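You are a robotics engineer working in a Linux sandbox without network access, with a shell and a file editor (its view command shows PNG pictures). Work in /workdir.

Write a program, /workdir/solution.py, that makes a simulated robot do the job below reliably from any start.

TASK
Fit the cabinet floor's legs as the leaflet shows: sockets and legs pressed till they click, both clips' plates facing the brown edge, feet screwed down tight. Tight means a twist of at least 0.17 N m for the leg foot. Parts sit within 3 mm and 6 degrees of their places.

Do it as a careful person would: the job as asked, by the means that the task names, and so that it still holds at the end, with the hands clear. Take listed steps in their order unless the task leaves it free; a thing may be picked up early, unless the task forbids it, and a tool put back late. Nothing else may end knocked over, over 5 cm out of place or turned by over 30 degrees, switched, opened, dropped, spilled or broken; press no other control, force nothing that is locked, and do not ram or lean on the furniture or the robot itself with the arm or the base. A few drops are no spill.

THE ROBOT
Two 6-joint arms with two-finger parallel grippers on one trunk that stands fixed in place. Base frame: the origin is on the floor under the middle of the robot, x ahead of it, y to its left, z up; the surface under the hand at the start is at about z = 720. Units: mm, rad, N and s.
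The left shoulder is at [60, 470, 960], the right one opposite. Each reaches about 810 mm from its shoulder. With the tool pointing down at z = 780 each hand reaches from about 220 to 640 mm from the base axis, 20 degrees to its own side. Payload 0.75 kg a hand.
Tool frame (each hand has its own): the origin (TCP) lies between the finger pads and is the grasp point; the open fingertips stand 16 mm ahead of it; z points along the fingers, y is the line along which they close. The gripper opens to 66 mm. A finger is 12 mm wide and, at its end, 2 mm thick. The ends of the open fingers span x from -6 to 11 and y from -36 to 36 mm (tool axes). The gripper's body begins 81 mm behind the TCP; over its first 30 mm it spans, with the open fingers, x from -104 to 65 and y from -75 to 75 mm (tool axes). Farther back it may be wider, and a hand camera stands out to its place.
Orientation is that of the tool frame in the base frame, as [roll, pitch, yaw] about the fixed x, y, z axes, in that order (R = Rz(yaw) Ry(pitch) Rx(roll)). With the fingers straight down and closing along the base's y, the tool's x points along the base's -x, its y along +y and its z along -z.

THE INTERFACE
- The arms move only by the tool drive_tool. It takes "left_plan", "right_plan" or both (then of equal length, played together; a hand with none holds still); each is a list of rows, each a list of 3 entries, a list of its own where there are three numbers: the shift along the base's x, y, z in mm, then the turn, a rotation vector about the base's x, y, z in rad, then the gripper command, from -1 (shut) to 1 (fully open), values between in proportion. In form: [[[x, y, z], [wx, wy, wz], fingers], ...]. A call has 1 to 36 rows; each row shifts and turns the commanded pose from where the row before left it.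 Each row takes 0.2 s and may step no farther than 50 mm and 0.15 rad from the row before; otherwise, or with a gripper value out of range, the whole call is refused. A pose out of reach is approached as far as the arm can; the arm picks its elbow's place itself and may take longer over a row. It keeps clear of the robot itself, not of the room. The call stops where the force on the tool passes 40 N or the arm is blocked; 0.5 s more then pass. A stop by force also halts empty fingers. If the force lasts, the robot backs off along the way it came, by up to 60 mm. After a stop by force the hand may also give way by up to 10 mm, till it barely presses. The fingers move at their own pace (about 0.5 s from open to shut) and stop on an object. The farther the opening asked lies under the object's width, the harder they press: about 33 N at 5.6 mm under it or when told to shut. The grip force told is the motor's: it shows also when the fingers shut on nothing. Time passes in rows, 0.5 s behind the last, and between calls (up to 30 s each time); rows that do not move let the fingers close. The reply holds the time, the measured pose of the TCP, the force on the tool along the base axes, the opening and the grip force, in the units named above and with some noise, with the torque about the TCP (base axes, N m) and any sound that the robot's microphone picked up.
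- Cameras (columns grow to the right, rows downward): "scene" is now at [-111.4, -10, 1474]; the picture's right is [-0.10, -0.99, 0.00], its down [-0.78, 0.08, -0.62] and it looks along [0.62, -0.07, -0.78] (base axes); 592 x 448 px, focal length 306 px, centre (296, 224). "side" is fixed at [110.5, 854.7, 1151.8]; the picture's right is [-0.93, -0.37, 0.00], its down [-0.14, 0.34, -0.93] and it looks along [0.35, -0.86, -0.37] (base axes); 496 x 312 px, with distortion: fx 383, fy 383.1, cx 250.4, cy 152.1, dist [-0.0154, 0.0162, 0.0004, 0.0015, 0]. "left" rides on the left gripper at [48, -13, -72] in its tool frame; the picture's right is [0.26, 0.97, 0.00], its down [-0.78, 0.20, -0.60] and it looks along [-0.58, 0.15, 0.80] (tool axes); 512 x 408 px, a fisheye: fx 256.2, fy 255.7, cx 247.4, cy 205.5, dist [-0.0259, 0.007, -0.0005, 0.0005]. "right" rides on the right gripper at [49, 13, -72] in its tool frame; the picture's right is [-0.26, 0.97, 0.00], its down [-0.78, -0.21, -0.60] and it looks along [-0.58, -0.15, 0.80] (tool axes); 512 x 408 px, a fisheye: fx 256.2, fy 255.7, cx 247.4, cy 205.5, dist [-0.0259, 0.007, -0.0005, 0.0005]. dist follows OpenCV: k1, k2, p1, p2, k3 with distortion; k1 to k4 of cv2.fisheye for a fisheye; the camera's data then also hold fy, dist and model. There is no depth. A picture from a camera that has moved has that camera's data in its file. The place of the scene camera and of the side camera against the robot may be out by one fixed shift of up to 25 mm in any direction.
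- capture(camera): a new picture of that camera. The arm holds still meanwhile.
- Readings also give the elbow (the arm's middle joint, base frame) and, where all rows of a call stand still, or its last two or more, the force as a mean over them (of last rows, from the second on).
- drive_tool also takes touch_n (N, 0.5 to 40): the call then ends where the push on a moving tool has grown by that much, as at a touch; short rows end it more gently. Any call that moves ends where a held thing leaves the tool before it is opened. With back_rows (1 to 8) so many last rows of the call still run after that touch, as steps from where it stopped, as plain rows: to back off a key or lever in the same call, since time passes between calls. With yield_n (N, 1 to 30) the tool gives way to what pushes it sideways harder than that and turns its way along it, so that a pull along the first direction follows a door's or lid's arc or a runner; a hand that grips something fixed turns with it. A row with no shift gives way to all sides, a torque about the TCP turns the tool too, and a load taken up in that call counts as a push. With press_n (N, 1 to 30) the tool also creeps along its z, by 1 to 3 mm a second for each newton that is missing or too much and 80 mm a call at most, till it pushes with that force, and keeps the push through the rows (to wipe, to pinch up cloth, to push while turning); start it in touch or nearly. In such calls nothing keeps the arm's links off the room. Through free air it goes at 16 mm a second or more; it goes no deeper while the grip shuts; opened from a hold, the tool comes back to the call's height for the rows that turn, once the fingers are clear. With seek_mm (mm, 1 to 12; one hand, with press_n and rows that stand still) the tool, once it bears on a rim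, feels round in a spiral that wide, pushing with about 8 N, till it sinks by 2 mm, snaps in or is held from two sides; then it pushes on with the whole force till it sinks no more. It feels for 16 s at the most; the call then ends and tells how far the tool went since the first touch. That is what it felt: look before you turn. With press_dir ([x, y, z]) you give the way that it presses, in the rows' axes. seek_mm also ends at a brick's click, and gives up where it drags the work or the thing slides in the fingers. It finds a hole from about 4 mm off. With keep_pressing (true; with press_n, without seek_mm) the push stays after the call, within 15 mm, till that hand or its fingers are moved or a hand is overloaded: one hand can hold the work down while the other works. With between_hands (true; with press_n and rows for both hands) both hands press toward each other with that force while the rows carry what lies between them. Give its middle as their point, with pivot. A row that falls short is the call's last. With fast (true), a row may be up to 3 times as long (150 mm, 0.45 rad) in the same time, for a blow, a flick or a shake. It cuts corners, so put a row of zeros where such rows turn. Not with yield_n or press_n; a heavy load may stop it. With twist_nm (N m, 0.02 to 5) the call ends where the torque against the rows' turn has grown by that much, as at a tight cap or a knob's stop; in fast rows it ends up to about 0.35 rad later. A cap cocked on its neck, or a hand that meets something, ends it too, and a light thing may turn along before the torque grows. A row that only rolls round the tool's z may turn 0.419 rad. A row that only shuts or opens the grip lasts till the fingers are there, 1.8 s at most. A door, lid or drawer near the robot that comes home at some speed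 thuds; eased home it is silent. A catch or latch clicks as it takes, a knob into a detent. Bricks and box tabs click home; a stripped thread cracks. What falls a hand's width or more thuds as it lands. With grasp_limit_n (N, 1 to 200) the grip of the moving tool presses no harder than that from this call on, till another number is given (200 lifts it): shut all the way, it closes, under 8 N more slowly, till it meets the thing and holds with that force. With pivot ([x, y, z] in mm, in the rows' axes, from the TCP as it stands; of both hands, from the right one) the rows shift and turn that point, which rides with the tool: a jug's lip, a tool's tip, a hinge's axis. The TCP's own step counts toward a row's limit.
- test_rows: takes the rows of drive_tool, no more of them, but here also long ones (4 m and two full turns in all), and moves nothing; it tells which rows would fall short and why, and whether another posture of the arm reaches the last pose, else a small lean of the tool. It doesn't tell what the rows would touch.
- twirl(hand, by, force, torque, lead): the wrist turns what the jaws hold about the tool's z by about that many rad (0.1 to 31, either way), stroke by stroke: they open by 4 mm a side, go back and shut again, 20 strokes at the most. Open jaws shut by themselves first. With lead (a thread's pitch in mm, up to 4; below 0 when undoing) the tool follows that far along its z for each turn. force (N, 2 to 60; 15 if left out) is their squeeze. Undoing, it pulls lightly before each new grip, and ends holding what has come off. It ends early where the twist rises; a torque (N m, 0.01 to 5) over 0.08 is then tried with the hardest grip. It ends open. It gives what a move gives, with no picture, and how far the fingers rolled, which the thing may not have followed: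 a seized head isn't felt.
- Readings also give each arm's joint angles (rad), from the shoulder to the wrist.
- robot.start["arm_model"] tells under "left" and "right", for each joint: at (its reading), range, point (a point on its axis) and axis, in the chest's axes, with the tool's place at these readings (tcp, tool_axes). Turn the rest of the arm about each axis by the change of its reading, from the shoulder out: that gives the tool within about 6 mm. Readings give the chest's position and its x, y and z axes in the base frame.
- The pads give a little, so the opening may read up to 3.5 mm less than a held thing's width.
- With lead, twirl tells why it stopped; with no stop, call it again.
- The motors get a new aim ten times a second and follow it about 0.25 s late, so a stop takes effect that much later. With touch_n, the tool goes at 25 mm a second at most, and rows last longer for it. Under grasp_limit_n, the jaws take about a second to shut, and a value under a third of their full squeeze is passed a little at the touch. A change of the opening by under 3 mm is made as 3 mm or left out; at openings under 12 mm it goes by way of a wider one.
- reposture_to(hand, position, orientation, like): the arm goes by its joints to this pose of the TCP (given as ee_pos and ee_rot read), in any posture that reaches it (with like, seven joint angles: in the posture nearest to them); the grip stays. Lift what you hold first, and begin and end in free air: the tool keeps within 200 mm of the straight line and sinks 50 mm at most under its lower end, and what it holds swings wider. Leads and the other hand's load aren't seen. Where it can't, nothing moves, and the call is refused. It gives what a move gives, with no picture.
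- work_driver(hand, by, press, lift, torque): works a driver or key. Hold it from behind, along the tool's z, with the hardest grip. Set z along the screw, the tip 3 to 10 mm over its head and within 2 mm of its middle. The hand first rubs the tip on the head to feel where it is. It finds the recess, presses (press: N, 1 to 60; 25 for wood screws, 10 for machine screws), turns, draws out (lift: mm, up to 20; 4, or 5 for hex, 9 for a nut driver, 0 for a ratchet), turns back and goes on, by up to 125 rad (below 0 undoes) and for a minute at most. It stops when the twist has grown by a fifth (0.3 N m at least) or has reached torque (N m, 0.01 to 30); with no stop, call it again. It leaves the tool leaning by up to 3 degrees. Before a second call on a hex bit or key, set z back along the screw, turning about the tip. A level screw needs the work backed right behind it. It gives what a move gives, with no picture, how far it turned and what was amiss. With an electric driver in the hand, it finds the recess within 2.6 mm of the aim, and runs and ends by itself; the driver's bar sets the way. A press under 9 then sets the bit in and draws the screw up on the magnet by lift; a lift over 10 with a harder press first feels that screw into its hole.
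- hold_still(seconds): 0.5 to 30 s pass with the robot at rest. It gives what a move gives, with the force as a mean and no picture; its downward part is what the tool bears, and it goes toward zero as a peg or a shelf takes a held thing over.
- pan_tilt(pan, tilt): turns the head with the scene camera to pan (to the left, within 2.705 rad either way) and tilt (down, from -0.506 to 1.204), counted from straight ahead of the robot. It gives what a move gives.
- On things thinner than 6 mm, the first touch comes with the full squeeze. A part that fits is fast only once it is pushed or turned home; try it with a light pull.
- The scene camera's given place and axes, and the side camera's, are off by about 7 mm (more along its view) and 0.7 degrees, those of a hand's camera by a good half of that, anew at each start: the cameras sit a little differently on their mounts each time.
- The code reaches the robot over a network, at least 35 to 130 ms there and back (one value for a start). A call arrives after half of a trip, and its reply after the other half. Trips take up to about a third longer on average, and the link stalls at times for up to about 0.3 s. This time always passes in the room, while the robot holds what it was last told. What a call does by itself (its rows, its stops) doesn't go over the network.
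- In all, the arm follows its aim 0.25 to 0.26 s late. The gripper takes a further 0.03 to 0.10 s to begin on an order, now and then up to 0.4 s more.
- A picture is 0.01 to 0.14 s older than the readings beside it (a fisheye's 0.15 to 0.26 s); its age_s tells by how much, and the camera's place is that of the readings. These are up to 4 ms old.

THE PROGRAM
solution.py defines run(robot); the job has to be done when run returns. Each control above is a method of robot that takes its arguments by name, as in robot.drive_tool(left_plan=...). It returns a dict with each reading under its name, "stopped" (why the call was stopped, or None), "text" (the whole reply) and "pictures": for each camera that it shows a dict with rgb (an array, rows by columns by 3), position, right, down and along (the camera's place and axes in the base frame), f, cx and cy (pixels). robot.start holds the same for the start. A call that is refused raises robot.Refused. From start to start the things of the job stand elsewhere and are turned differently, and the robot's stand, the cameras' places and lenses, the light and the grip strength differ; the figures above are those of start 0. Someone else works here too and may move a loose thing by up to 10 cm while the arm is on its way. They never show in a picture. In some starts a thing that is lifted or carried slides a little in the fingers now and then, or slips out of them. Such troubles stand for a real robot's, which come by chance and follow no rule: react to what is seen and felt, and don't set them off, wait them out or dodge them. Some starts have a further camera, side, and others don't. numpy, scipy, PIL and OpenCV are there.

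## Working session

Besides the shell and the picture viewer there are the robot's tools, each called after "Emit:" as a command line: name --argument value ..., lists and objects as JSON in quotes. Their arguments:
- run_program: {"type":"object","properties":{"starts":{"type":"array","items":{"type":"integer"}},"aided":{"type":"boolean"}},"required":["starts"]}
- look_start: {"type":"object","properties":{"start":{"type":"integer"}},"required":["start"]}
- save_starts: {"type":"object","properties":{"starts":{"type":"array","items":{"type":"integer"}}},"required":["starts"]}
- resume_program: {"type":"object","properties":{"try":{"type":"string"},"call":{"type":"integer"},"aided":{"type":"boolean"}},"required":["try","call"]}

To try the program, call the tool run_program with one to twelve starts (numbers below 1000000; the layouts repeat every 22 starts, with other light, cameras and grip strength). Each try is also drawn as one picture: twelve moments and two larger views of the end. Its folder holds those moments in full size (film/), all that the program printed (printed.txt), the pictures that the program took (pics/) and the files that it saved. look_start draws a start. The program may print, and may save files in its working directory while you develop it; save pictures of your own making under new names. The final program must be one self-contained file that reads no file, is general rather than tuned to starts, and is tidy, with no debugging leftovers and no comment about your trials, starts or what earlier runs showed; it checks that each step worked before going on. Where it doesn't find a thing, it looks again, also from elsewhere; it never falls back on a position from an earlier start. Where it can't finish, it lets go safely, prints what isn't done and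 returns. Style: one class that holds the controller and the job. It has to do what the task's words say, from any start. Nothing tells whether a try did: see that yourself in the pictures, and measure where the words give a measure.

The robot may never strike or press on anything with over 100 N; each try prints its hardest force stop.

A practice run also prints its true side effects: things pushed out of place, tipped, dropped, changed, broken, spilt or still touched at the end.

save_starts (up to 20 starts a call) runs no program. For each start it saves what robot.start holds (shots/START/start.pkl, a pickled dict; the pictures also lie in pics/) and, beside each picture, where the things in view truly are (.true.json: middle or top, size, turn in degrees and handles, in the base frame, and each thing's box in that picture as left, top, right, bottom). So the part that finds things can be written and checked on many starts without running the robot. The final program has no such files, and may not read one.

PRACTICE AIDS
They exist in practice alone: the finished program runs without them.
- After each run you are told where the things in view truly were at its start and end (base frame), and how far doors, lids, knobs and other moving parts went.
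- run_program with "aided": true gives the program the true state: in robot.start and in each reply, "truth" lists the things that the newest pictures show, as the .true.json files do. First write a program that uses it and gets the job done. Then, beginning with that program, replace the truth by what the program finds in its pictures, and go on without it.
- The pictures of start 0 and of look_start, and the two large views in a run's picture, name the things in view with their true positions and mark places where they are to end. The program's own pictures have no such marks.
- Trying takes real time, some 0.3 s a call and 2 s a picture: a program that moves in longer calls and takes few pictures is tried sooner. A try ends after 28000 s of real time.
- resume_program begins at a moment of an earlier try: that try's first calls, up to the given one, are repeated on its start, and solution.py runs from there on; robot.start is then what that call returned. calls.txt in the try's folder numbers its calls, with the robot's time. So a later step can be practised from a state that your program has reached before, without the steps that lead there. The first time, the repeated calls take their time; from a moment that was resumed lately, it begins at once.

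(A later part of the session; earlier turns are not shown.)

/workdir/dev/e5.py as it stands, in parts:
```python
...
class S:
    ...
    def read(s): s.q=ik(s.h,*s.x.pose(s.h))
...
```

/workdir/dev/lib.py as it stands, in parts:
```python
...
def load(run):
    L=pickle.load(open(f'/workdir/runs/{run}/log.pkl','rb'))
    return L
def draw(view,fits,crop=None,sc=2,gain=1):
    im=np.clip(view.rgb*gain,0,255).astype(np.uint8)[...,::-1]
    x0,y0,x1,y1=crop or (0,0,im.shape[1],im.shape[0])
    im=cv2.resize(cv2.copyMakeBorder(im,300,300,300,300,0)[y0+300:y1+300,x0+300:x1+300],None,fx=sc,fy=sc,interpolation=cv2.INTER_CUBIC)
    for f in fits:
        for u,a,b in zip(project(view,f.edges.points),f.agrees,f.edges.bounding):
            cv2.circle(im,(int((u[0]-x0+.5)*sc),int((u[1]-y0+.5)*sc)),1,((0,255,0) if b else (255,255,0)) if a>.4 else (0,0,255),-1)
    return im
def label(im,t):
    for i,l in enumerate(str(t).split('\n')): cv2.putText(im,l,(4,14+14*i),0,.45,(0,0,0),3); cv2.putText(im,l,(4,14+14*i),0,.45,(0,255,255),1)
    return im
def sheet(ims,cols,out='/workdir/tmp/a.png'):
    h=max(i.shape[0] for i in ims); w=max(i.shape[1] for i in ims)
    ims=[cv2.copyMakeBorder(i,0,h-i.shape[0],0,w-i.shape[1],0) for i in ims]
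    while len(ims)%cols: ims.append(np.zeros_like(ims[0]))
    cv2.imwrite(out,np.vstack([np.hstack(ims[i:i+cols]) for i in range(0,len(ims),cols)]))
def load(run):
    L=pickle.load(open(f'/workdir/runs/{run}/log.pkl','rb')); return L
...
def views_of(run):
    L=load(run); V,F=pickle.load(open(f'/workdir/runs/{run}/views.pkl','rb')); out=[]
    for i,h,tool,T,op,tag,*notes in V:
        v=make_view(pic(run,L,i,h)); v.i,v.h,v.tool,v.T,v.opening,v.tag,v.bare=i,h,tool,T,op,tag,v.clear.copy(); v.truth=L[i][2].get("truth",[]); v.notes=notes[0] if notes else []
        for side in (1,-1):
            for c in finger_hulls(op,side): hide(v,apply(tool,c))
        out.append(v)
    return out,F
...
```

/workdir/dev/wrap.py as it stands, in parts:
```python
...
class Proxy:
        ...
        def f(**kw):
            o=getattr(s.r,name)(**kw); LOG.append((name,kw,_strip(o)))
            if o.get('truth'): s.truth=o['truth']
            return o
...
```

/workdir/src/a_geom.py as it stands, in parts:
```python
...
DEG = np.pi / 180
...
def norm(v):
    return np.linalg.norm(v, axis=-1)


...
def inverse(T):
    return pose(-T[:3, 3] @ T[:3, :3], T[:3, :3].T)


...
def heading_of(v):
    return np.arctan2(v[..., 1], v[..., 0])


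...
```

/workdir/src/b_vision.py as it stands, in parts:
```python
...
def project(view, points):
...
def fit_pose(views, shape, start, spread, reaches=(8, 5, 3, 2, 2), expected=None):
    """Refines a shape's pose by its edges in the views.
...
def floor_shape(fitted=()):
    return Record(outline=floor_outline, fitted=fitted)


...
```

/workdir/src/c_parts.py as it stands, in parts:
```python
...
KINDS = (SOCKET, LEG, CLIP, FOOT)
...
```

```bash
cd /workdir && cat > dev/r1.py <<'E'
PARTS='abc'
exec(open('/workdir/dev/lib.py').read())
run=sys.argv[1]; a,b=int(sys.argv[2]),int(sys.argv[3]); name=sys.argv[4]
L=load(run); V,F=pickle.load(open(f'/workdir/runs/{run}/views.pkl','rb'))
first=True
for i,h,tool,T,op,tag,notes in V:
    if not a<=i<=b: continue
    tr=L[i][2].get('truth',[])
    if first: print(tr[0]); first=False
    fl=[t for t in tr if t['name']=='cabinet floor']
    s=''
    for nm in name.split(','):
        c=[t for t in tr if nm in t['name']]
        if c:
            t=min(c,key=lambda t:norm(np.array(t['centre'])-tool[:3,3])); s+=' | %s %s y%g t%g'%(nm,t['centre'],t['yaw'],t['tilt'])
    n=dict(notes); e=''
    for k in ('socket','leg','clip','foot'):
        if k in n and 'floor' in n:
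            R=inverse(n['floor'])@n[k]; e=' est %s h%.1f tilt %s'%(R[:3,3],heading_of(R[:,0])/DEG,R[:2,2]/DEG)
    print(i,tag.split('/')[0],(fl[0]['centre'],fl[0]['yaw']) if fl else '',s,e)
E
python3 dev/r1.py 017_start1 85 370 socket; python3 dev/r1.py 017_start1 730 820 foot,cabinet\ leg,socket | cut -c1-230
```

```text
{'name': 'toe-kick clip', 'centre': [334.0, 497.0, 734.0], 'size': [40.0, 42.0, 15.0], 'yaw': -122.0, 'tilt': 17, 'foot_top_z': [720.0, 748.0]}
88 check_hold ([460.0, 40.0, 741.0], -90.0)  | socket [532.0, -99.0, 773.0] y90 t0  est [  66.72 -137.65   24.75] h0.4 tilt [-0.16 -0.12]
107 inspect ([460.0, 40.0, 741.0], -90.0)  | socket [533.0, -100.0, 757.0] y90 t1  est [  67.67 -139.49    7.61] h0.0 tilt [-0.32 -0.56]
109 take_stock   | socket [465.0, -431.0, 737.0] y-175 t0 
117 check_hold   | socket [466.0, -430.0, 777.0] y-176 t0 
120 find_pegs ([460.0, 40.0, 741.0], -90.0)  | socket [401.0, 101.0, 823.0] y-166 t43 
122 find_pegs ([460.0, 40.0, 741.0], -90.0)  | socket [403.0, 97.0, 816.0] y-139 t42 
126 check_hold ([460.0, 40.0, 741.0], -90.0)  | socket [397.0, -100.0, 776.0] y90 t1  est [ -67.63 -140.16   25.98] h179.8 tilt [0.83 0.4 ]
138 check_hold ([460.0, 40.0, 741.0], -90.0)  | socket [396.0, -101.0, 766.0] y89 t1  est [ -68.24 -140.72   16.49] h-179.8 tilt [ 0.55 -0.01]
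140 check_hold ([459.0, 39.0, 741.0], -90.0)  | socket [392.0, -102.0, 770.0] y89 t1  est [ -71.02 -141.43   20.14] h179.9 tilt [0.85 0.41]
142 check_hold ([459.0, 39.0, 741.0], -90.0)  | socket [394.0, -101.0, 774.0] y89 t2  est [ -69.28 -140.51   24.  ] h179.8 tilt [-0.11  0.44]
154 check_hold ([458.0, 38.0, 741.0], -90.0)  | socket [394.0, -102.0, 766.0] y89 t0  est [ -68.06 -140.98   16.51] h-179.3 tilt [ 0.97 -0.14]
156 check_hold ([458.0, 38.0, 741.0], -90.0)  | socket [392.0, -104.0, 769.0] y88 t1  est [ -70.67 -142.81   18.95] h179.8 tilt [0.73 0.49]
158 check_hold ([458.0, 38.0, 741.0], -90.0)  | socket [394.0, -101.0, 774.0] y88 t2  est [ -67.96 -139.95   24.13] h179.8 tilt [-0.38  0.42]
171 check_hold ([458.0, 38.0, 741.0], -91.0)  | socket [393.0, -102.0, 767.0] y89 t0  est [ -67.97 -140.73   16.66] h-179.4 tilt [1.28 0.34]
173 check_hold ([458.0, 38.0, 741.0], -91.0)  | socket [392.0, -102.0, 772.0] y87 t1  est [ -68.55 -140.63   21.73] h179.4 tilt [0.36 0.06]
191 inspect ([457.0, 38.0, 741.0], -91.0)  | socket [393.0, -101.0, 757.0] y89 t0  est [ -68.13 -139.65    6.4 ] h0.0 tilt [ 0.05 -0.23]
194 take_stock ([457.0, 38.0, 741.0], -91.0)  | socket [330.0, 320.0, 750.0] y-32 t3 
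202 check_hold ([457.0, 38.0, 741.0], -91.0)  | socket [330.0, 321.0, 790.0] y-32 t3 
205 find_pegs ([457.0, 38.0, 741.0], -91.0)  | socket [398.0, -21.0, 820.0] y0 t42 
207 find_pegs ([457.0, 38.0, 741.0], -91.0)  | socket [399.0, -18.0, 819.0] y-143 t42 
211 check_hold ([457.0, 38.0, 741.0], -91.0)  | socket [533.0, 179.0, 775.0] y90 t0  est [ 68.67 141.43  25.47] h-179.9 tilt [0.05 0.41]
228 inspect ([458.0, 38.0, 741.0], -91.0)  | socket [533.0, 176.0, 757.0] y89 t1  est [ 68.   139.53   6.82] h-0.0 tilt [-0.07 -0.34]
230 take_stock ([458.0, 38.0, 741.0], -91.0)  | socket [497.0, 279.0, 749.0] y117 t25 
235 check_hold ([458.0, 38.0, 741.0], -91.0)  | socket [497.0, 280.0, 788.0] y117 t24 
238 find_pegs ([458.0, 38.0, 741.0], -91.0)  | socket [400.0, -21.0, 822.0] y174 t42 
240 find_pegs ([458.0, 38.0, 741.0], -91.0)  | socket [398.0, -19.0, 820.0] y135 t42 
244 check_hold ([458.0, 38.0, 741.0], -91.0)  | socket [395.0, 179.0, 773.0] y-90 t1  est [-70.12 141.31  21.88] h0.8 tilt [0.28 0.14]
254 check_hold ([458.0, 38.0, 741.0], -91.0)  | socket [396.0, 180.0, 767.0] y-92 t1  est [-69.06 142.12  16.35] h0.4 tilt [0.39 0.03]
256 check_hold ([458.0, 38.0, 741.0], -91.0)  | socket [395.0, 181.0, 774.0] y-92 t1  est [-70.2  142.9   22.39] h-0.1 tilt [ 0.14 -0.19]
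258 check_hold ([458.0, 38.0, 741.0], -91.0)  | socket [395.0, 178.0, 775.0] y-92 t0  est [-69.49 140.18  24.24] h-0.1 tilt [ 0.06 -0.06]
267 check_hold ([458.0, 38.0, 741.0], -91.0)  | socket [393.0, 179.0, 770.0] y-98 t1  est [-71.29 140.66  18.69] h-2.4 tilt [-0.46 -0.65]
269 check_hold ([458.0, 38.0, 741.0], -91.0)  | socket [395.0, 179.0, 774.0] y-96 t1  est [-69.29 140.48  23.21] h-0.2 tilt [ 0.28 -0.02]
283 check_hold ([457.0, 38.0, 741.0], -91.0)  | socket [390.0, 176.0, 768.0] y-97 t3  est [-73.84 138.44  17.35] h-2.2 tilt [ 1.57 -0.97]
285 check_hold ([457.0, 38.0, 741.0], -91.0)  | socket [396.0, 178.0, 775.0] y-95 t1  est [-67.72 139.74  24.19] h-0.3 tilt [ 0.04 -0.37]
299 check_hold ([457.0, 38.0, 741.0], -91.0)  | socket [394.0, 181.0, 768.0] y-96 t1  est [-69.76 143.16  16.75] h-0.6 tilt [-1.23  0.08]
301 check_hold ([457.0, 38.0, 741.0], -91.0)  | socket [394.0, 179.0, 775.0] y-95 t1  est [-69.62 140.63  23.48] h-0.5 tilt [-0.16 -0.45]
315 check_hold ([457.0, 38.0, 741.0], -91.0)  | socket [393.0, 181.0, 768.0] y-94 t2  est [-69.89 143.11  16.97] h0.4 tilt [-1.9   0.33]
317 check_hold ([457.0, 38.0, 741.0], -91.0)  | socket [394.0, 179.0, 775.0] y-95 t0  est [-68.95 140.5   24.32] h0.1 tilt [0.02 0.23]
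326 check_hold ([457.0, 38.0, 741.0], -91.0)  | socket [398.0, 79.0, 792.0] y-64 t0 
333 take_stock ([457.0, 38.0, 741.0], -91.0)  | socket [399.0, 77.0, 767.0] y-64 t0 
335 take_stock ([457.0, 38.0, 741.0], -91.0)  | socket [399.0, 77.0, 767.0] y-64 t0 
343 check_hold ([457.0, 38.0, 741.0], -91.0)  | socket [399.0, 78.0, 806.0] y-63 t1 
346 find_pegs ([457.0, 38.0, 741.0], -91.0)  | socket [400.0, -21.0, 822.0] y-13 t42 
348 find_pegs ([457.0, 38.0, 741.0], -91.0)  | socket [397.0, -21.0, 823.0] y140 t42 
352 check_hold ([457.0, 38.0, 741.0], -91.0)  | socket [396.0, 179.0, 775.0] y-91 t0  est [-67.62 140.27  25.28] h0.4 tilt [-0.45 -0.21]
370 inspect ([457.0, 38.0, 741.0], -91.0)  | socket [395.0, 179.0, 757.0] y-91 t0  est [-68.36 139.64   6.85] h-0.0 tilt [-0.24 -0.47]
{'name': 'toe-kick clip', 'centre': [385.0, 181.0, 782.0], 'size': [40.0, 42.0, 15.0], 'yaw': -98.0, 'tilt': 1, 'foot_top_z': [774.0, 789.0]}
732 check_hold ([455.0, 39.0, 741.0], -90.0)  | foot [392.0, -100.0, 855.0] y148 t3 | cabinet leg [391.0, -101.0, 793.0] y-72 t0 | socket [391.0, -101.0, 756.0] y90 t0  est [ -68.16 -138.19  103.52] h-45.2 tilt [ 0.39 -1.96]
745 sight_foot ([455.0, 39.0, 741.0], -90.0)  | foot [392.0, -101.0, 842.0] y148 t1 | cabinet leg [392.0, -101.0, 793.0] y-72 t1 | socket [391.0, -101.0, 757.0] y90 t1  est [ -68.24 -139.83   91.21] h0.0 tilt [ 0.18 -0.06]
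758 sight_foot ([455.0, 39.0, 741.0], -90.0)  | foot [393.0, -100.0, 839.0] y149 t1 | cabinet leg [392.0, -101.0, 793.0] y-72 t1 | socket [392.0, -101.0, 757.0] y90 t1  est [ -68.66 -139.28   87.84] h0.0 tilt [-0.04  0.33]
771 sight_foot ([455.0, 39.0, 741.0], -91.0)  | foot [392.0, -101.0, 837.0] y150 t1 | cabinet leg [391.0, -101.0, 793.0] y-72 t1 | socket [391.0, -101.0, 757.0] y89 t1  est [ -68.26 -139.81   85.07] h0.0 tilt [ 0.26 -0.05]
784 sight_foot ([455.0, 39.0, 741.0], -91.0)  | foot [392.0, -100.0, 834.0] y151 t1 | cabinet leg [391.0, -101.0, 793.0] y-72 t1 | socket [391.0, -101.0, 757.0] y89 t1  est [ -68.26 -139.54   82.06] h-0.0 tilt [0.16 0.25]
792 sight_foot ([455.0, 39.0, 741.0], -91.0)  | foot [391.0, -100.0, 833.0] y111 t1 | cabinet leg [391.0, -100.0, 793.0] y-72 t1 | socket [391.0, -101.0, 757.0] y89 t1  est [ -68.4  -139.58   81.76] h0.0 tilt [-0.12  0.13]
801 sight_foot ([455.0, 39.0, 741.0], -91.0)  | foot [393.0, -102.0, 832.0] y-68 t2 | cabinet leg [392.0, -102.0, 793.0] y-72 t2 | socket [391.0, -101.0, 757.0] y89 t2  est [ -68.16 -139.96   81.27] h0.0 tilt [ 0.23 -0.17]
808 sight_foot ([455.0, 39.0, 741.0], -91.0)  | foot [393.0, -102.0, 832.0] y-105 t2 | cabinet leg [392.0, -102.0, 793.0] y-72 t2 | socket [391.0, -101.0, 757.0] y89 t2  est [ -66.77 -140.88   82.46] h0.0 tilt [ 0.71 -0.64]
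817 sight_foot ([455.0, 39.0, 741.0], -91.0)  | foot [393.0, -102.0, 832.0] y-105 t2 | cabinet leg [392.0, -101.0, 793.0] y-72 t2 | socket [391.0, -101.0, 757.0] y89 t2  est [ -68.33 -139.75   82.56] h-0.0 tilt [0.3  0.14]
820 take_stock ([455.0, 39.0, 741.0], -91.0)  | foot [388.0, 405.0, 747.0] y178 t0 | cabinet leg [393.0, 180.0, 793.0] y66 t1 | socket [393.0, 180.0, 757.0] y-91 t1 
```

```bash
cd /workdir && cat > dev/r2.py <<'E'
PARTS='abc'
exec(open('/workdir/dev/lib.py').read())
run=sys.argv[1]; ids=[int(a) for a in sys.argv[2].split(',')]
half=int(sys.argv[3]) if len(sys.argv)>3 else 0
V,F=views_of(run); K={k.name:k for k in KINDS}; ims=[]
for v in V:
    if v.i not in ids: continue
    fits=[]; t=''
    for n,T in v.notes:
        if n in K: f=fit_pose([v],K[n],T,[1e-3]*3+[1e-5]*3,(2,)); fits.append(f); t+=' %s %.2f'%(n,f.score) if f.count else ''
        elif n=='floor': fits.append(fit_pose([v],floor_shape(),T,[1e-3]*3+[1e-5]*3,(2,)))
    v.rgb=255*(v.rgb/255)**.7
    if half:
        c=project(v,min((T for n,T in v.notes if n in K),key=lambda T:norm(T[:3,3]-v.tool[:3,3]))[:3,3]).astype(int); sc=max(1,round(210/half))
        ims.append(label(draw(v,fits,(c[0]-half,c[1]-half,c[0]+half,c[1]+half),sc),'%d %s%s'%(v.i,v.tag.split('/')[0],t[:30])))
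    else: ims.append(label(draw(v,fits,None,1),'%d %s%s'%(v.i,v.tag.split('/')[0],t[:40])))
sheet(ims,3)
E
python3 dev/r2.py 017_start1 382,384,457,491,519,537,599,613,629; python3 dev/r1.py 017_start1 537 660 clip | cut -c1-200
```

```text
{'name': 'toe-kick clip', 'centre': [334.0, 497.0, 734.0], 'size': [40.0, 42.0, 15.0], 'yaw': -123.0, 'tilt': 17, 'foot_top_z': [720.0, 748.0]}
537 inspect ([456.0, 38.0, 741.0], -90.0)  | clip [334.0, 497.0, 734.0] y-123 t17  est [-69.25 139.67  42.58] h0.0 tilt [-2.9  -0.11]
540 take_stock ([456.0, 38.0, 741.0], -90.0)  | clip [492.0, -200.0, 739.0] y25 t0 
542 take_stock ([456.0, 38.0, 741.0], -90.0)  | clip [492.0, -200.0, 739.0] y25 t0 
551 check_hold ([456.0, 38.0, 741.0], -90.0)  | clip [386.0, -101.0, 843.0] y-91 t3  est [ -66.83 -139.18   93.38] h-0.0 tilt [-2.76  1.52]
553 check_hold ([456.0, 38.0, 741.0], -90.0)  | clip [384.0, -103.0, 844.0] y-90 t2  est [ -69.48 -141.23   93.52] h0.2 tilt [0.14 1.01]
567 check_hold ([456.0, 38.0, 741.0], -90.0)  | clip [384.0, -101.0, 839.0] y-90 t2  est [ -69.13 -138.57   87.87] h-0.1 tilt [0.29 0.17]
569 check_hold ([456.0, 38.0, 741.0], -90.0)  | clip [383.0, -103.0, 843.0] y-90 t2  est [ -70.41 -141.54   91.68] h-0.1 tilt [-0.03  0.4 ]
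587 inspect ([456.0, 38.0, 741.0], -90.0)  | clip [386.0, -101.0, 782.0] y-91 t0  est [ -67.68 -139.63   32.8 ] h-0.1 tilt [-1.9   0.51]
590 take_stock   | clip [334.0, 497.0, 734.0] y-123 t17 
599 check_hold ([456.0, 38.0, 741.0], -90.0)  | clip [388.0, 179.0, 846.0] y-91 t2  est [-68.28 138.7   96.67] h-0.9 tilt [-0.64 -0.69]
613 check_hold ([456.0, 39.0, 741.0], -90.0)  | clip [385.0, 180.0, 837.0] y-92 t6  est [-70.96 139.27  86.04] h-1.2 tilt [ 6.37 -2.89]
615 check_hold ([456.0, 39.0, 741.0], -90.0)  | clip [384.0, 182.0, 843.0] y-91 t0  est [-70.65 141.18  93.  ] h-0.7 tilt [ 1.61 -0.85]
629 inspect ([456.0, 39.0, 741.0], -90.0)  | clip [387.0, 179.0, 782.0] y-91 t1  est [-68.42 139.73  30.56] h0.4 tilt [-1.13 -0.3 ]
631 take_stock ([456.0, 39.0, 741.0], -90.0)  | clip [387.0, 179.0, 782.0] y-91 t1 
634 take_stock ([456.0, 39.0, 741.0], -90.0)  | clip [386.0, -101.0, 782.0] y-90 t0 
642 check_hold ([456.0, 39.0, 741.0], -90.0)  | clip [386.0, -101.0, 782.0] y-90 t0  est [  70.38 -140.25  102.17] h-60.8 tilt [-1.65 -0.  ]
657 sight_foot ([455.0, 39.0, 741.0], -90.0)  | clip [385.0, -101.0, 782.0] y-91 t0  est [  67.96 -139.73   91.1 ] h-0.0 tilt [ 0.01 -0.36]
```

View /workdir/tmp/a.png

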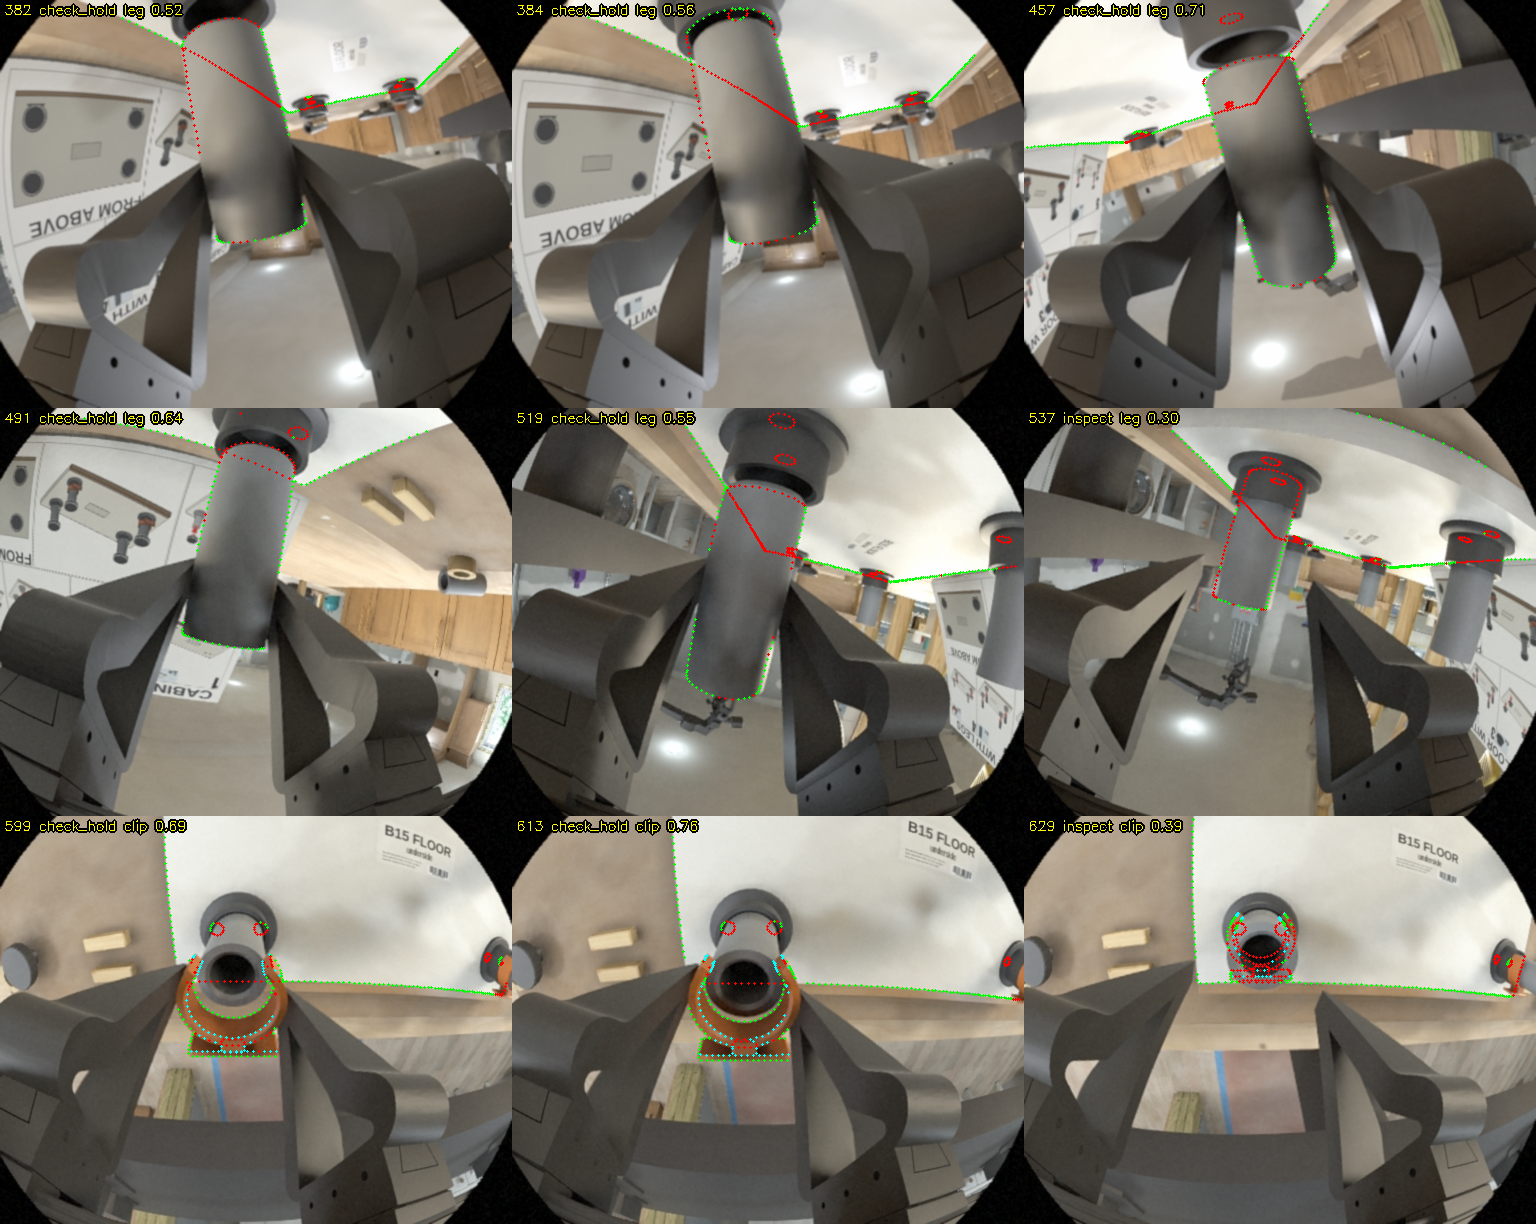

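```bash
cd /workdir && cat > dev/r3.py <<'E'
import pickle,sys,numpy as np
L=pickle.load(open(f'/workdir/runs/{sys.argv[1]}/log.pkl','rb')); a=int(sys.argv[2]); last=None
for i,(n,k,o) in enumerate(L):
    if i<a or not o.get('truth'): continue
    tr=o['truth']; fl=[t for t in tr if t['name']=='cabinet floor']
    s=(str(fl[0]['centre'][:2])+' %g'%fl[0]['yaw'] if fl else '')+' | '+' | '.join('%s y%g t%g'%(t['centre'],t['yaw'],t['tilt']) for t in tr if sys.argv[3] in t['name'])
    if s!=last: print(i,n[:5],o['time_s'],s)
    last=s
E
python3 dev/r3.py 017_start1 585 clip
```

```text
585 drive 889.4 [456.0, 38.0] -90 | [334.0, 497.0, 734.0] y-123 t17 | [386.0, -101.0, 782.0] y-91 t0
588 drive 896.8  | [334.0, 497.0, 734.0] y-123 t17 | [386.0, -101.0, 782.0] y-91 t0
594 drive 908.1  | [334.0, 498.0, 734.0] y-122 t16 | [386.0, -101.0, 782.0] y-91 t0
595 drive 909.9  | [334.0, 496.0, 775.0] y-123 t17 | [386.0, -101.0, 782.0] y-91 t0
596 drive 917.9 [456.0, 38.0] -90 | [416.0, 273.0, 853.0] y-5 t4 | [386.0, -101.0, 782.0] y-91 t0
597 drive 920.8 [456.0, 38.0] -90 | [386.0, 180.0, 863.0] y-91 t1 | [386.0, -101.0, 782.0] y-91 t0
598 drive 922.2 [456.0, 38.0] -90 | [388.0, 179.0, 847.0] y-91 t2 | [386.0, -101.0, 782.0] y-91 t0Traceback (most recent call last):
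  File "/workdir/dev/r3.py", line 7, in <module>
    if s!=last: print(i,n[:5],o['time_s'],s)
                              ~^^^^^^^^^^
KeyError: 'time_s'
```

```bash
cd /workdir && cat > dev/r3.py <<'E'
import pickle,sys,numpy as np
L=pickle.load(open(f'/workdir/runs/{sys.argv[1]}/log.pkl','rb')); a,b=int(sys.argv[2]),int(sys.argv[3]); last=None
for i,(n,k,o) in enumerate(L):
    if not a<=i<=b or not o.get('truth') or 'time_s' not in o: continue
    tr=o['truth']; fl=[t for t in tr if t['name']=='cabinet floor']
    s=(str(fl[0]['centre'][:2])+' %g'%fl[0]['yaw'] if fl else '')+' | '+' | '.join('%s y%g t%g'%(t['centre'],t['yaw'],t['tilt']) for t in tr if any(w in t['name'] for w in sys.argv[4].split(',')))
    if s!=last: print(i,o['time_s'],s.replace('.0',''))
    last=s
E
python3 dev/r3.py 017_start1 625 995 clip | awk 'NR%3==1'
```

```text
625 949.9 [456, 39] -90 | [386, 179, 788] y-90 t2 | [386, -101, 782] y-90 t0
632 966.0  | [387, 179, 782] y-91 t1 | [386, -101, 782] y-90 t0
652 993.2 [455, 39] -90 | [387, 179, 782] y-91 t1 | [385, -101, 782] y-91 t0
676 1048.2 [455, 39] -90 | [385, 181, 782] y-97 t1 | [385, -101, 781] y-91 t0
740 1191.4 [455, 39] -90 | [385, 181, 782] y-98 t1 | [384, -101, 782] y-91 t1
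762 1245.2 [455, 39] -90 | [385, 181, 782] y-97 t1 | [384, -101, 782] y-91 t0
781 1307.6 [455, 39] -91 | [385, 181, 782] y-98 t1 | [384, -100, 782] y-91 t1
796 1332.2 [455, 39] -91 | [385, 181, 782] y-98 t1 | [385, -100, 782] y-91 t1
804 1358.1 [455, 39] -91 | [385, 181, 782] y-98 t1 | [385, -101, 782] y-91 t2
819 1387.7 [455, 39] -91 | [385, 181, 782] y-98 t1 | [385, -101, 783] y-91 t2
860 1467.9 [454, 40] -90 | [383, 181, 782] y-97 t1 | [384, -101, 782] y-90 t1
886 1543.6 [453, 40] -90 | [381, 181, 782] y-97 t0 | [384, -100, 782] y-90 t1
902 1573.8 [452, 41] -89 | [379, 181, 782] y-96 t0 | [384, -100, 782] y-90 t1
928 1609.0 [452, 41] -90 | [382, 181, 782] y-93 t0 | [384, -100, 782] y-90 t1
941 1639.0 [452, 41] -90 | [382, 180, 782] y-93 t0 | [384, -100, 782] y-90 t1
955 1684.0 [452, 41] -89 | [381, 180, 782] y-92 t0 | [384, -100, 782] y-90 t1
977 1743.3 [452, 41] -89 | [381, 180, 782] y-92 t0 | [384, -100, 782] y-90 t1
990 1769.6 [452, 41] -89 | [381, 180, 782] y-92 t1 | [384, -100, 782] y-90 t1
```

```bash
cd /workdir && python3 dev/r3.py 017_start1 648 680 clip;  python3 dev/r3.py 017_start1 900 960 clip; sed -n 650,680p runs/017_start1/calls.txt | cut -c1-150; python3 - <<'E'
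import pickle
L=pickle.load(open('/workdir/runs/017_start1/log.pkl','rb'))
for i in (662,669,675): print(L[i][2]['text'][:1200],'\n')
E
```

```text
648 989.4 [455, 39] -90 | [387, 179, 782] y-91 t1 | [386, -101, 782] y-91 t0
652 993.2 [455, 39] -90 | [387, 179, 782] y-91 t1 | [385, -101, 782] y-91 t0
662 1013.3 [455, 39] -90 | [387, 179, 782] y-91 t1 | [385, -101, 781] y-91 t0
669 1030.9 [455, 39] -90 | [385, 181, 782] y-97 t1 | [386, -101, 781] y-91 t0
676 1048.2 [455, 39] -90 | [385, 181, 782] y-97 t1 | [385, -101, 781] y-91 t0
900 1570.9 [452, 40] -90 | [380, 181, 782] y-96 t0 | [384, -100, 782] y-90 t1
902 1573.8 [452, 41] -89 | [379, 181, 782] y-96 t0 | [384, -100, 782] y-90 t1
907 1584.6  | [379, 181, 782] y-96 t0 | [384, -100, 782] y-90 t1
915 1597.1 [452, 41] -89 | [379, 181, 782] y-96 t0 | [384, -100, 782] y-90 t1
928 1609.0 [452, 41] -90 | [382, 181, 782] y-93 t0 | [384, -100, 782] y-90 t1
929 1610.0 [452, 41] -90 | [382, 180, 782] y-93 t0 | [384, -100, 782] y-90 t1
938 1629.3 [452, 41] -90 | [382, 181, 782] y-93 t0 | [384, -100, 782] y-90 t1
941 1639.0 [452, 41] -90 | [382, 180, 782] y-93 t0 | [384, -100, 782] y-90 t1
942 1646.2 [452, 41] -89 | [381, 180, 782] y-93 t0 | [384, -100, 782] y-90 t1
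954 1676.8 [452, 41] -89 | [381, 181, 782] y-92 t0 | [384, -100, 782] y-90 t1
955 1684.0 [452, 41] -89 | [381, 180, 782] y-92 t0 | [384, -100, 782] y-90 t1
650 991.2 s drive_tool
651 992.2 s drive_tool
652 993.2 s drive_tool
653 995.1 s drive_tool
654 996.9 s drive_tool
655 1000.7 s drive_tool
656 1002.6 s drive_tool
657 1002.7 s capture
658 1003.7 s drive_tool
659 1004.7 s drive_tool
660 1005.8 s drive_tool
661 1007.2 s drive_tool
662 1013.3 s drive_tool
663 1014.1 s drive_tool
664 1020.5 s drive_tool
665 1021.4 s drive_tool
666 1022.5 s drive_tool
667 1023.4 s drive_tool
668 1024.8 s drive_tool
669 1030.9 s drive_tool
670 1031.9 s drive_tool
671 1038.2 s drive_tool
672 1038.3 s capture
673 1039.4 s drive_tool
674 1040.7 s drive_tool
675 1046.9 s drive_tool
676 1048.2 s drive_tool
677 1054.6 s drive_tool
678 1055.6 s drive_tool
679 1056.9 s drive_tool
680 1063.1 s drive_tool
time_s: 1013.3
left_ee_pos: [282.5, 553.2, 1171.1]
left_ee_rot: [3.138, 0.351, -2.791]
left_ft_force: [-0.3, 0.3, 0.3]
left_wrist_torque: [0.03, -0.02, 0.0]
left_opening: 65.8
left_gripper_force: 0.1
left_joint angles: [-0.356, -0.56, 0.0, 1.745, -0.002, 1.607, -0.005]
left_elbow: [-42.0, 432.0, 1245.9]
right_ee_pos: [529.4, -99.8, 858.6]
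right_ee_rot: [3.141, 0.297, 2.517]
right_ft_force: [-3.4, -3.9, -0.4]
right_wrist_torque: [0.2, -0.1, 0.06]
right_opening: 48.4
right_gripper_force: 17.1
right_joint angles: [0.764, 1.004, 0.0, 0.639, -0.291, 1.449, 1.415]
right_elbow: [266.2, -273.1, 1070.9]
right joints allow a turn about the tool's z of: [1.571, -4.363]
chest position: [-0.1, -0.1, 960.1]
chest axes: [[1.0, 0.0, 0.0], [0.0, 1.0, 0.0], [0.0, 0.0, 1.0]]
head pan, tilt: [-0.002, 0.949] 

time_s: 1030.9
left_ee_pos: [282.5, 553.4, 1171.3]
left_ee_rot: [3.138, 0.351, -2.791]
left_ft_force: [-0.1, 0.0, -0.1]
left_wrist_torque: [-0.01, -0.01, 0.0]
left_opening: 65.8
left_gripper_force: 0.1
left_joint angles: [-0.356, -0.56, 0.0, 1.745, -0.002, 1.607, -0.005]
left_elbow: [-42.0, 432.0, 1245.9]
right_ee_pos: [529.7, -100.0, 860.3]
right_ee_rot: [-3.13, 0.302, 2.534]
right_ft_force: [-5.9, -4.9, 1.6]
right_wrist_torque: [-0.08, 0.0, 0.06]
right_opening: 48.1
right_gripper_force: 17.8
right_joint angles: [0.764, 1.014, 0.0, 0.614, -0.298, 1.47, 1.398]
right_elbow: [266.0, -272.0, 1068.0]
right joints allow a turn about the tool's z of: [1.571, -4.363]
chest position: [-0.1, -0.1, 960.1]
chest axes: [[1.0, 0.0, 0.0001], [0.0, 1.0, 0.0], [-0.0001, 0.0, 1.0]]
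head pan, tilt: [-0.002, 0.949] 

time_s: 1046.9
left_ee_pos: [282.4, 553.4, 1171.4]
left_ee_rot: [3.138, 0.351, -2.791]
left_ft_force: [0.0, -0.4, 0.2]
left_wrist_torque: [-0.01, -0.01, 0.03]
left_opening: 65.8
left_gripper_force: 0.0
left_joint angles: [-0.356, -0.56, 0.0, 1.745, -0.002, 1.607, -0.005]
left_elbow: [-42.0, 432.0, 1245.9]
right_ee_pos: [529.3, -100.9, 854.8]
right_ee_rot: [-3.142, 0.293, 2.52]
right_ft_force: [-5.3, -5.5, -0.4]
right_wrist_torque: [0.07, 0.0, 0.08]
right_opening: 48.7
right_gripper_force: 17.6
right_joint angles: [0.763, 1.002, 0.0, 0.654, -0.291, 1.436, 1.414]
right_elbow: [265.9, -273.0, 1072.0]
right joints allow a turn about the tool's z of: [1.571, -4.363]
chest position: [-0.1, -0.1, 960.1]
chest axes: [[1.0, 0.0, 0.0], [0.0, 1.0, 0.0], [0.0, 0.0, 1.0]]
head pan, tilt: [-0.002, 0.949] 
```

```bash
cd /workdir && python3 - <<'E'
import pickle
L=pickle.load(open('/workdir/runs/017_start1/log.pkl','rb'))
for i in list(range(660,677))+[915,926,927,928,929,930]:
    tr=L[i][2].get('truth',[])
    print(i,L[i][0][:5],len(L[i][1].get('right_plan',L[i][1].get('left_plan',[]))),' | '.join('%s %s y%g t%g'%(t['name'][-5:],t['centre'],t['yaw'],t['tilt']) for t in tr if ('floor' in t['name']) or (t['centre'][0]<420 and 150<t['centre'][1]<200 and t['centre'][2]<800)).replace('.0',''))
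E
```

```text
660 drive 2  clip [387, 179, 782] y-91 t1 | t leg [393, 180, 793] y66 t1 | ocket [393, 179, 757] y-90 t1 | floor [455, 39, 741] y-90 t0
661 drive 1  clip [387, 179, 782] y-91 t1 | t leg [393, 180, 793] y66 t1 | ocket [393, 179, 757] y-90 t1 | floor [455, 39, 741] y-90 t0
662 drive 28  clip [387, 179, 782] y-91 t1 | t leg [393, 180, 793] y66 t1 | ocket [393, 179, 757] y-90 t1 | floor [455, 39, 741] y-90 t0
663 drive 1  clip [387, 179, 782] y-91 t1 | t leg [393, 180, 793] y66 t1 | ocket [393, 179, 757] y-90 t1 | floor [455, 39, 741] y-90 t0
664 drive 29  clip [387, 179, 782] y-91 t1 | t leg [393, 180, 793] y66 t1 | ocket [393, 179, 757] y-90 t1 | floor [455, 39, 741] y-90 t0
665 drive 2  clip [387, 179, 782] y-91 t1 | t leg [393, 180, 793] y66 t1 | ocket [393, 179, 757] y-90 t1 | floor [455, 39, 741] y-90 t0
666 drive 2  clip [387, 179, 782] y-91 t1 | t leg [393, 180, 793] y66 t1 | ocket [393, 179, 757] y-90 t1 | floor [455, 39, 741] y-90 t0
667 drive 2  clip [387, 179, 782] y-91 t1 | t leg [393, 180, 793] y66 t1 | ocket [393, 179, 757] y-90 t1 | floor [455, 39, 741] y-90 t0
668 drive 1  clip [387, 179, 782] y-91 t1 | t leg [393, 180, 793] y66 t1 | ocket [393, 179, 757] y-90 t1 | floor [455, 39, 741] y-90 t0
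669 drive 28  clip [385, 181, 782] y-97 t1 | t leg [393, 180, 793] y66 t1 | ocket [393, 179, 757] y-90 t1 | floor [455, 39, 741] y-90 t0
670 drive 1  clip [385, 181, 782] y-97 t1 | t leg [393, 180, 793] y66 t1 | ocket [393, 179, 757] y-90 t1 | floor [455, 39, 741] y-90 t0
671 drive 29  clip [385, 181, 782] y-97 t1 | t leg [393, 180, 793] y66 t1 | ocket [393, 179, 757] y-90 t1 | floor [455, 39, 741] y-90 t0
672 captu 0  clip [385, 181, 782] y-97 t1 | t leg [393, 180, 793] y66 t1 | ocket [393, 179, 757] y-90 t1 | floor [455, 39, 741] y-90 t0
673 drive 2  clip [385, 181, 782] y-97 t1 | t leg [393, 180, 793] y66 t1 | ocket [393, 179, 757] y-90 t1 | floor [455, 39, 741] y-90 t0
674 drive 1  clip [385, 181, 782] y-97 t1 | t leg [393, 180, 793] y66 t1 | ocket [393, 179, 757] y-90 t1 | floor [455, 39, 741] y-90 t0
675 drive 28  clip [385, 181, 782] y-97 t1 | t leg [393, 180, 793] y66 t1 | ocket [393, 179, 757] y-90 t1 | floor [455, 39, 741] y-90 t0
676 drive 1  clip [385, 181, 782] y-97 t1 | t leg [393, 180, 793] y66 t1 | ocket [393, 179, 757] y-90 t1 | floor [455, 39, 741] y-90 t0
915 drive 14  clip [379, 181, 782] y-96 t0 | t leg [387, 180, 793] y67 t0 | ocket [387, 180, 757] y-89 t0 | floor [452, 41, 741] y-89 t0
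926 drive 2  clip [379, 181, 782] y-96 t0 | t leg [387, 180, 793] y67 t0 | ocket [387, 180, 757] y-89 t0 | floor [452, 41, 741] y-89 t0
927 drive 2  clip [379, 181, 782] y-96 t0 | t leg [387, 180, 793] y67 t0 | ocket [387, 180, 757] y-89 t0 | floor [452, 41, 741] y-89 t0
928 drive 2  clip [382, 181, 782] y-93 t0 | t leg [388, 181, 793] y67 t0 | ocket [388, 180, 757] y-90 t0 | floor [452, 41, 741] y-90 t0
929 drive 2  clip [382, 180, 782] y-93 t0 | t leg [388, 180, 793] y67 t0 | ocket [388, 180, 757] y-90 t0 | floor [452, 41, 741] y-90 t0
930 drive 5  clip [382, 180, 782] y-93 t0 | t leg [388, 180, 793] y67 t0 | ocket [388, 180, 757] y-90 t0 | floor [452, 41, 741] y-90 t0
```

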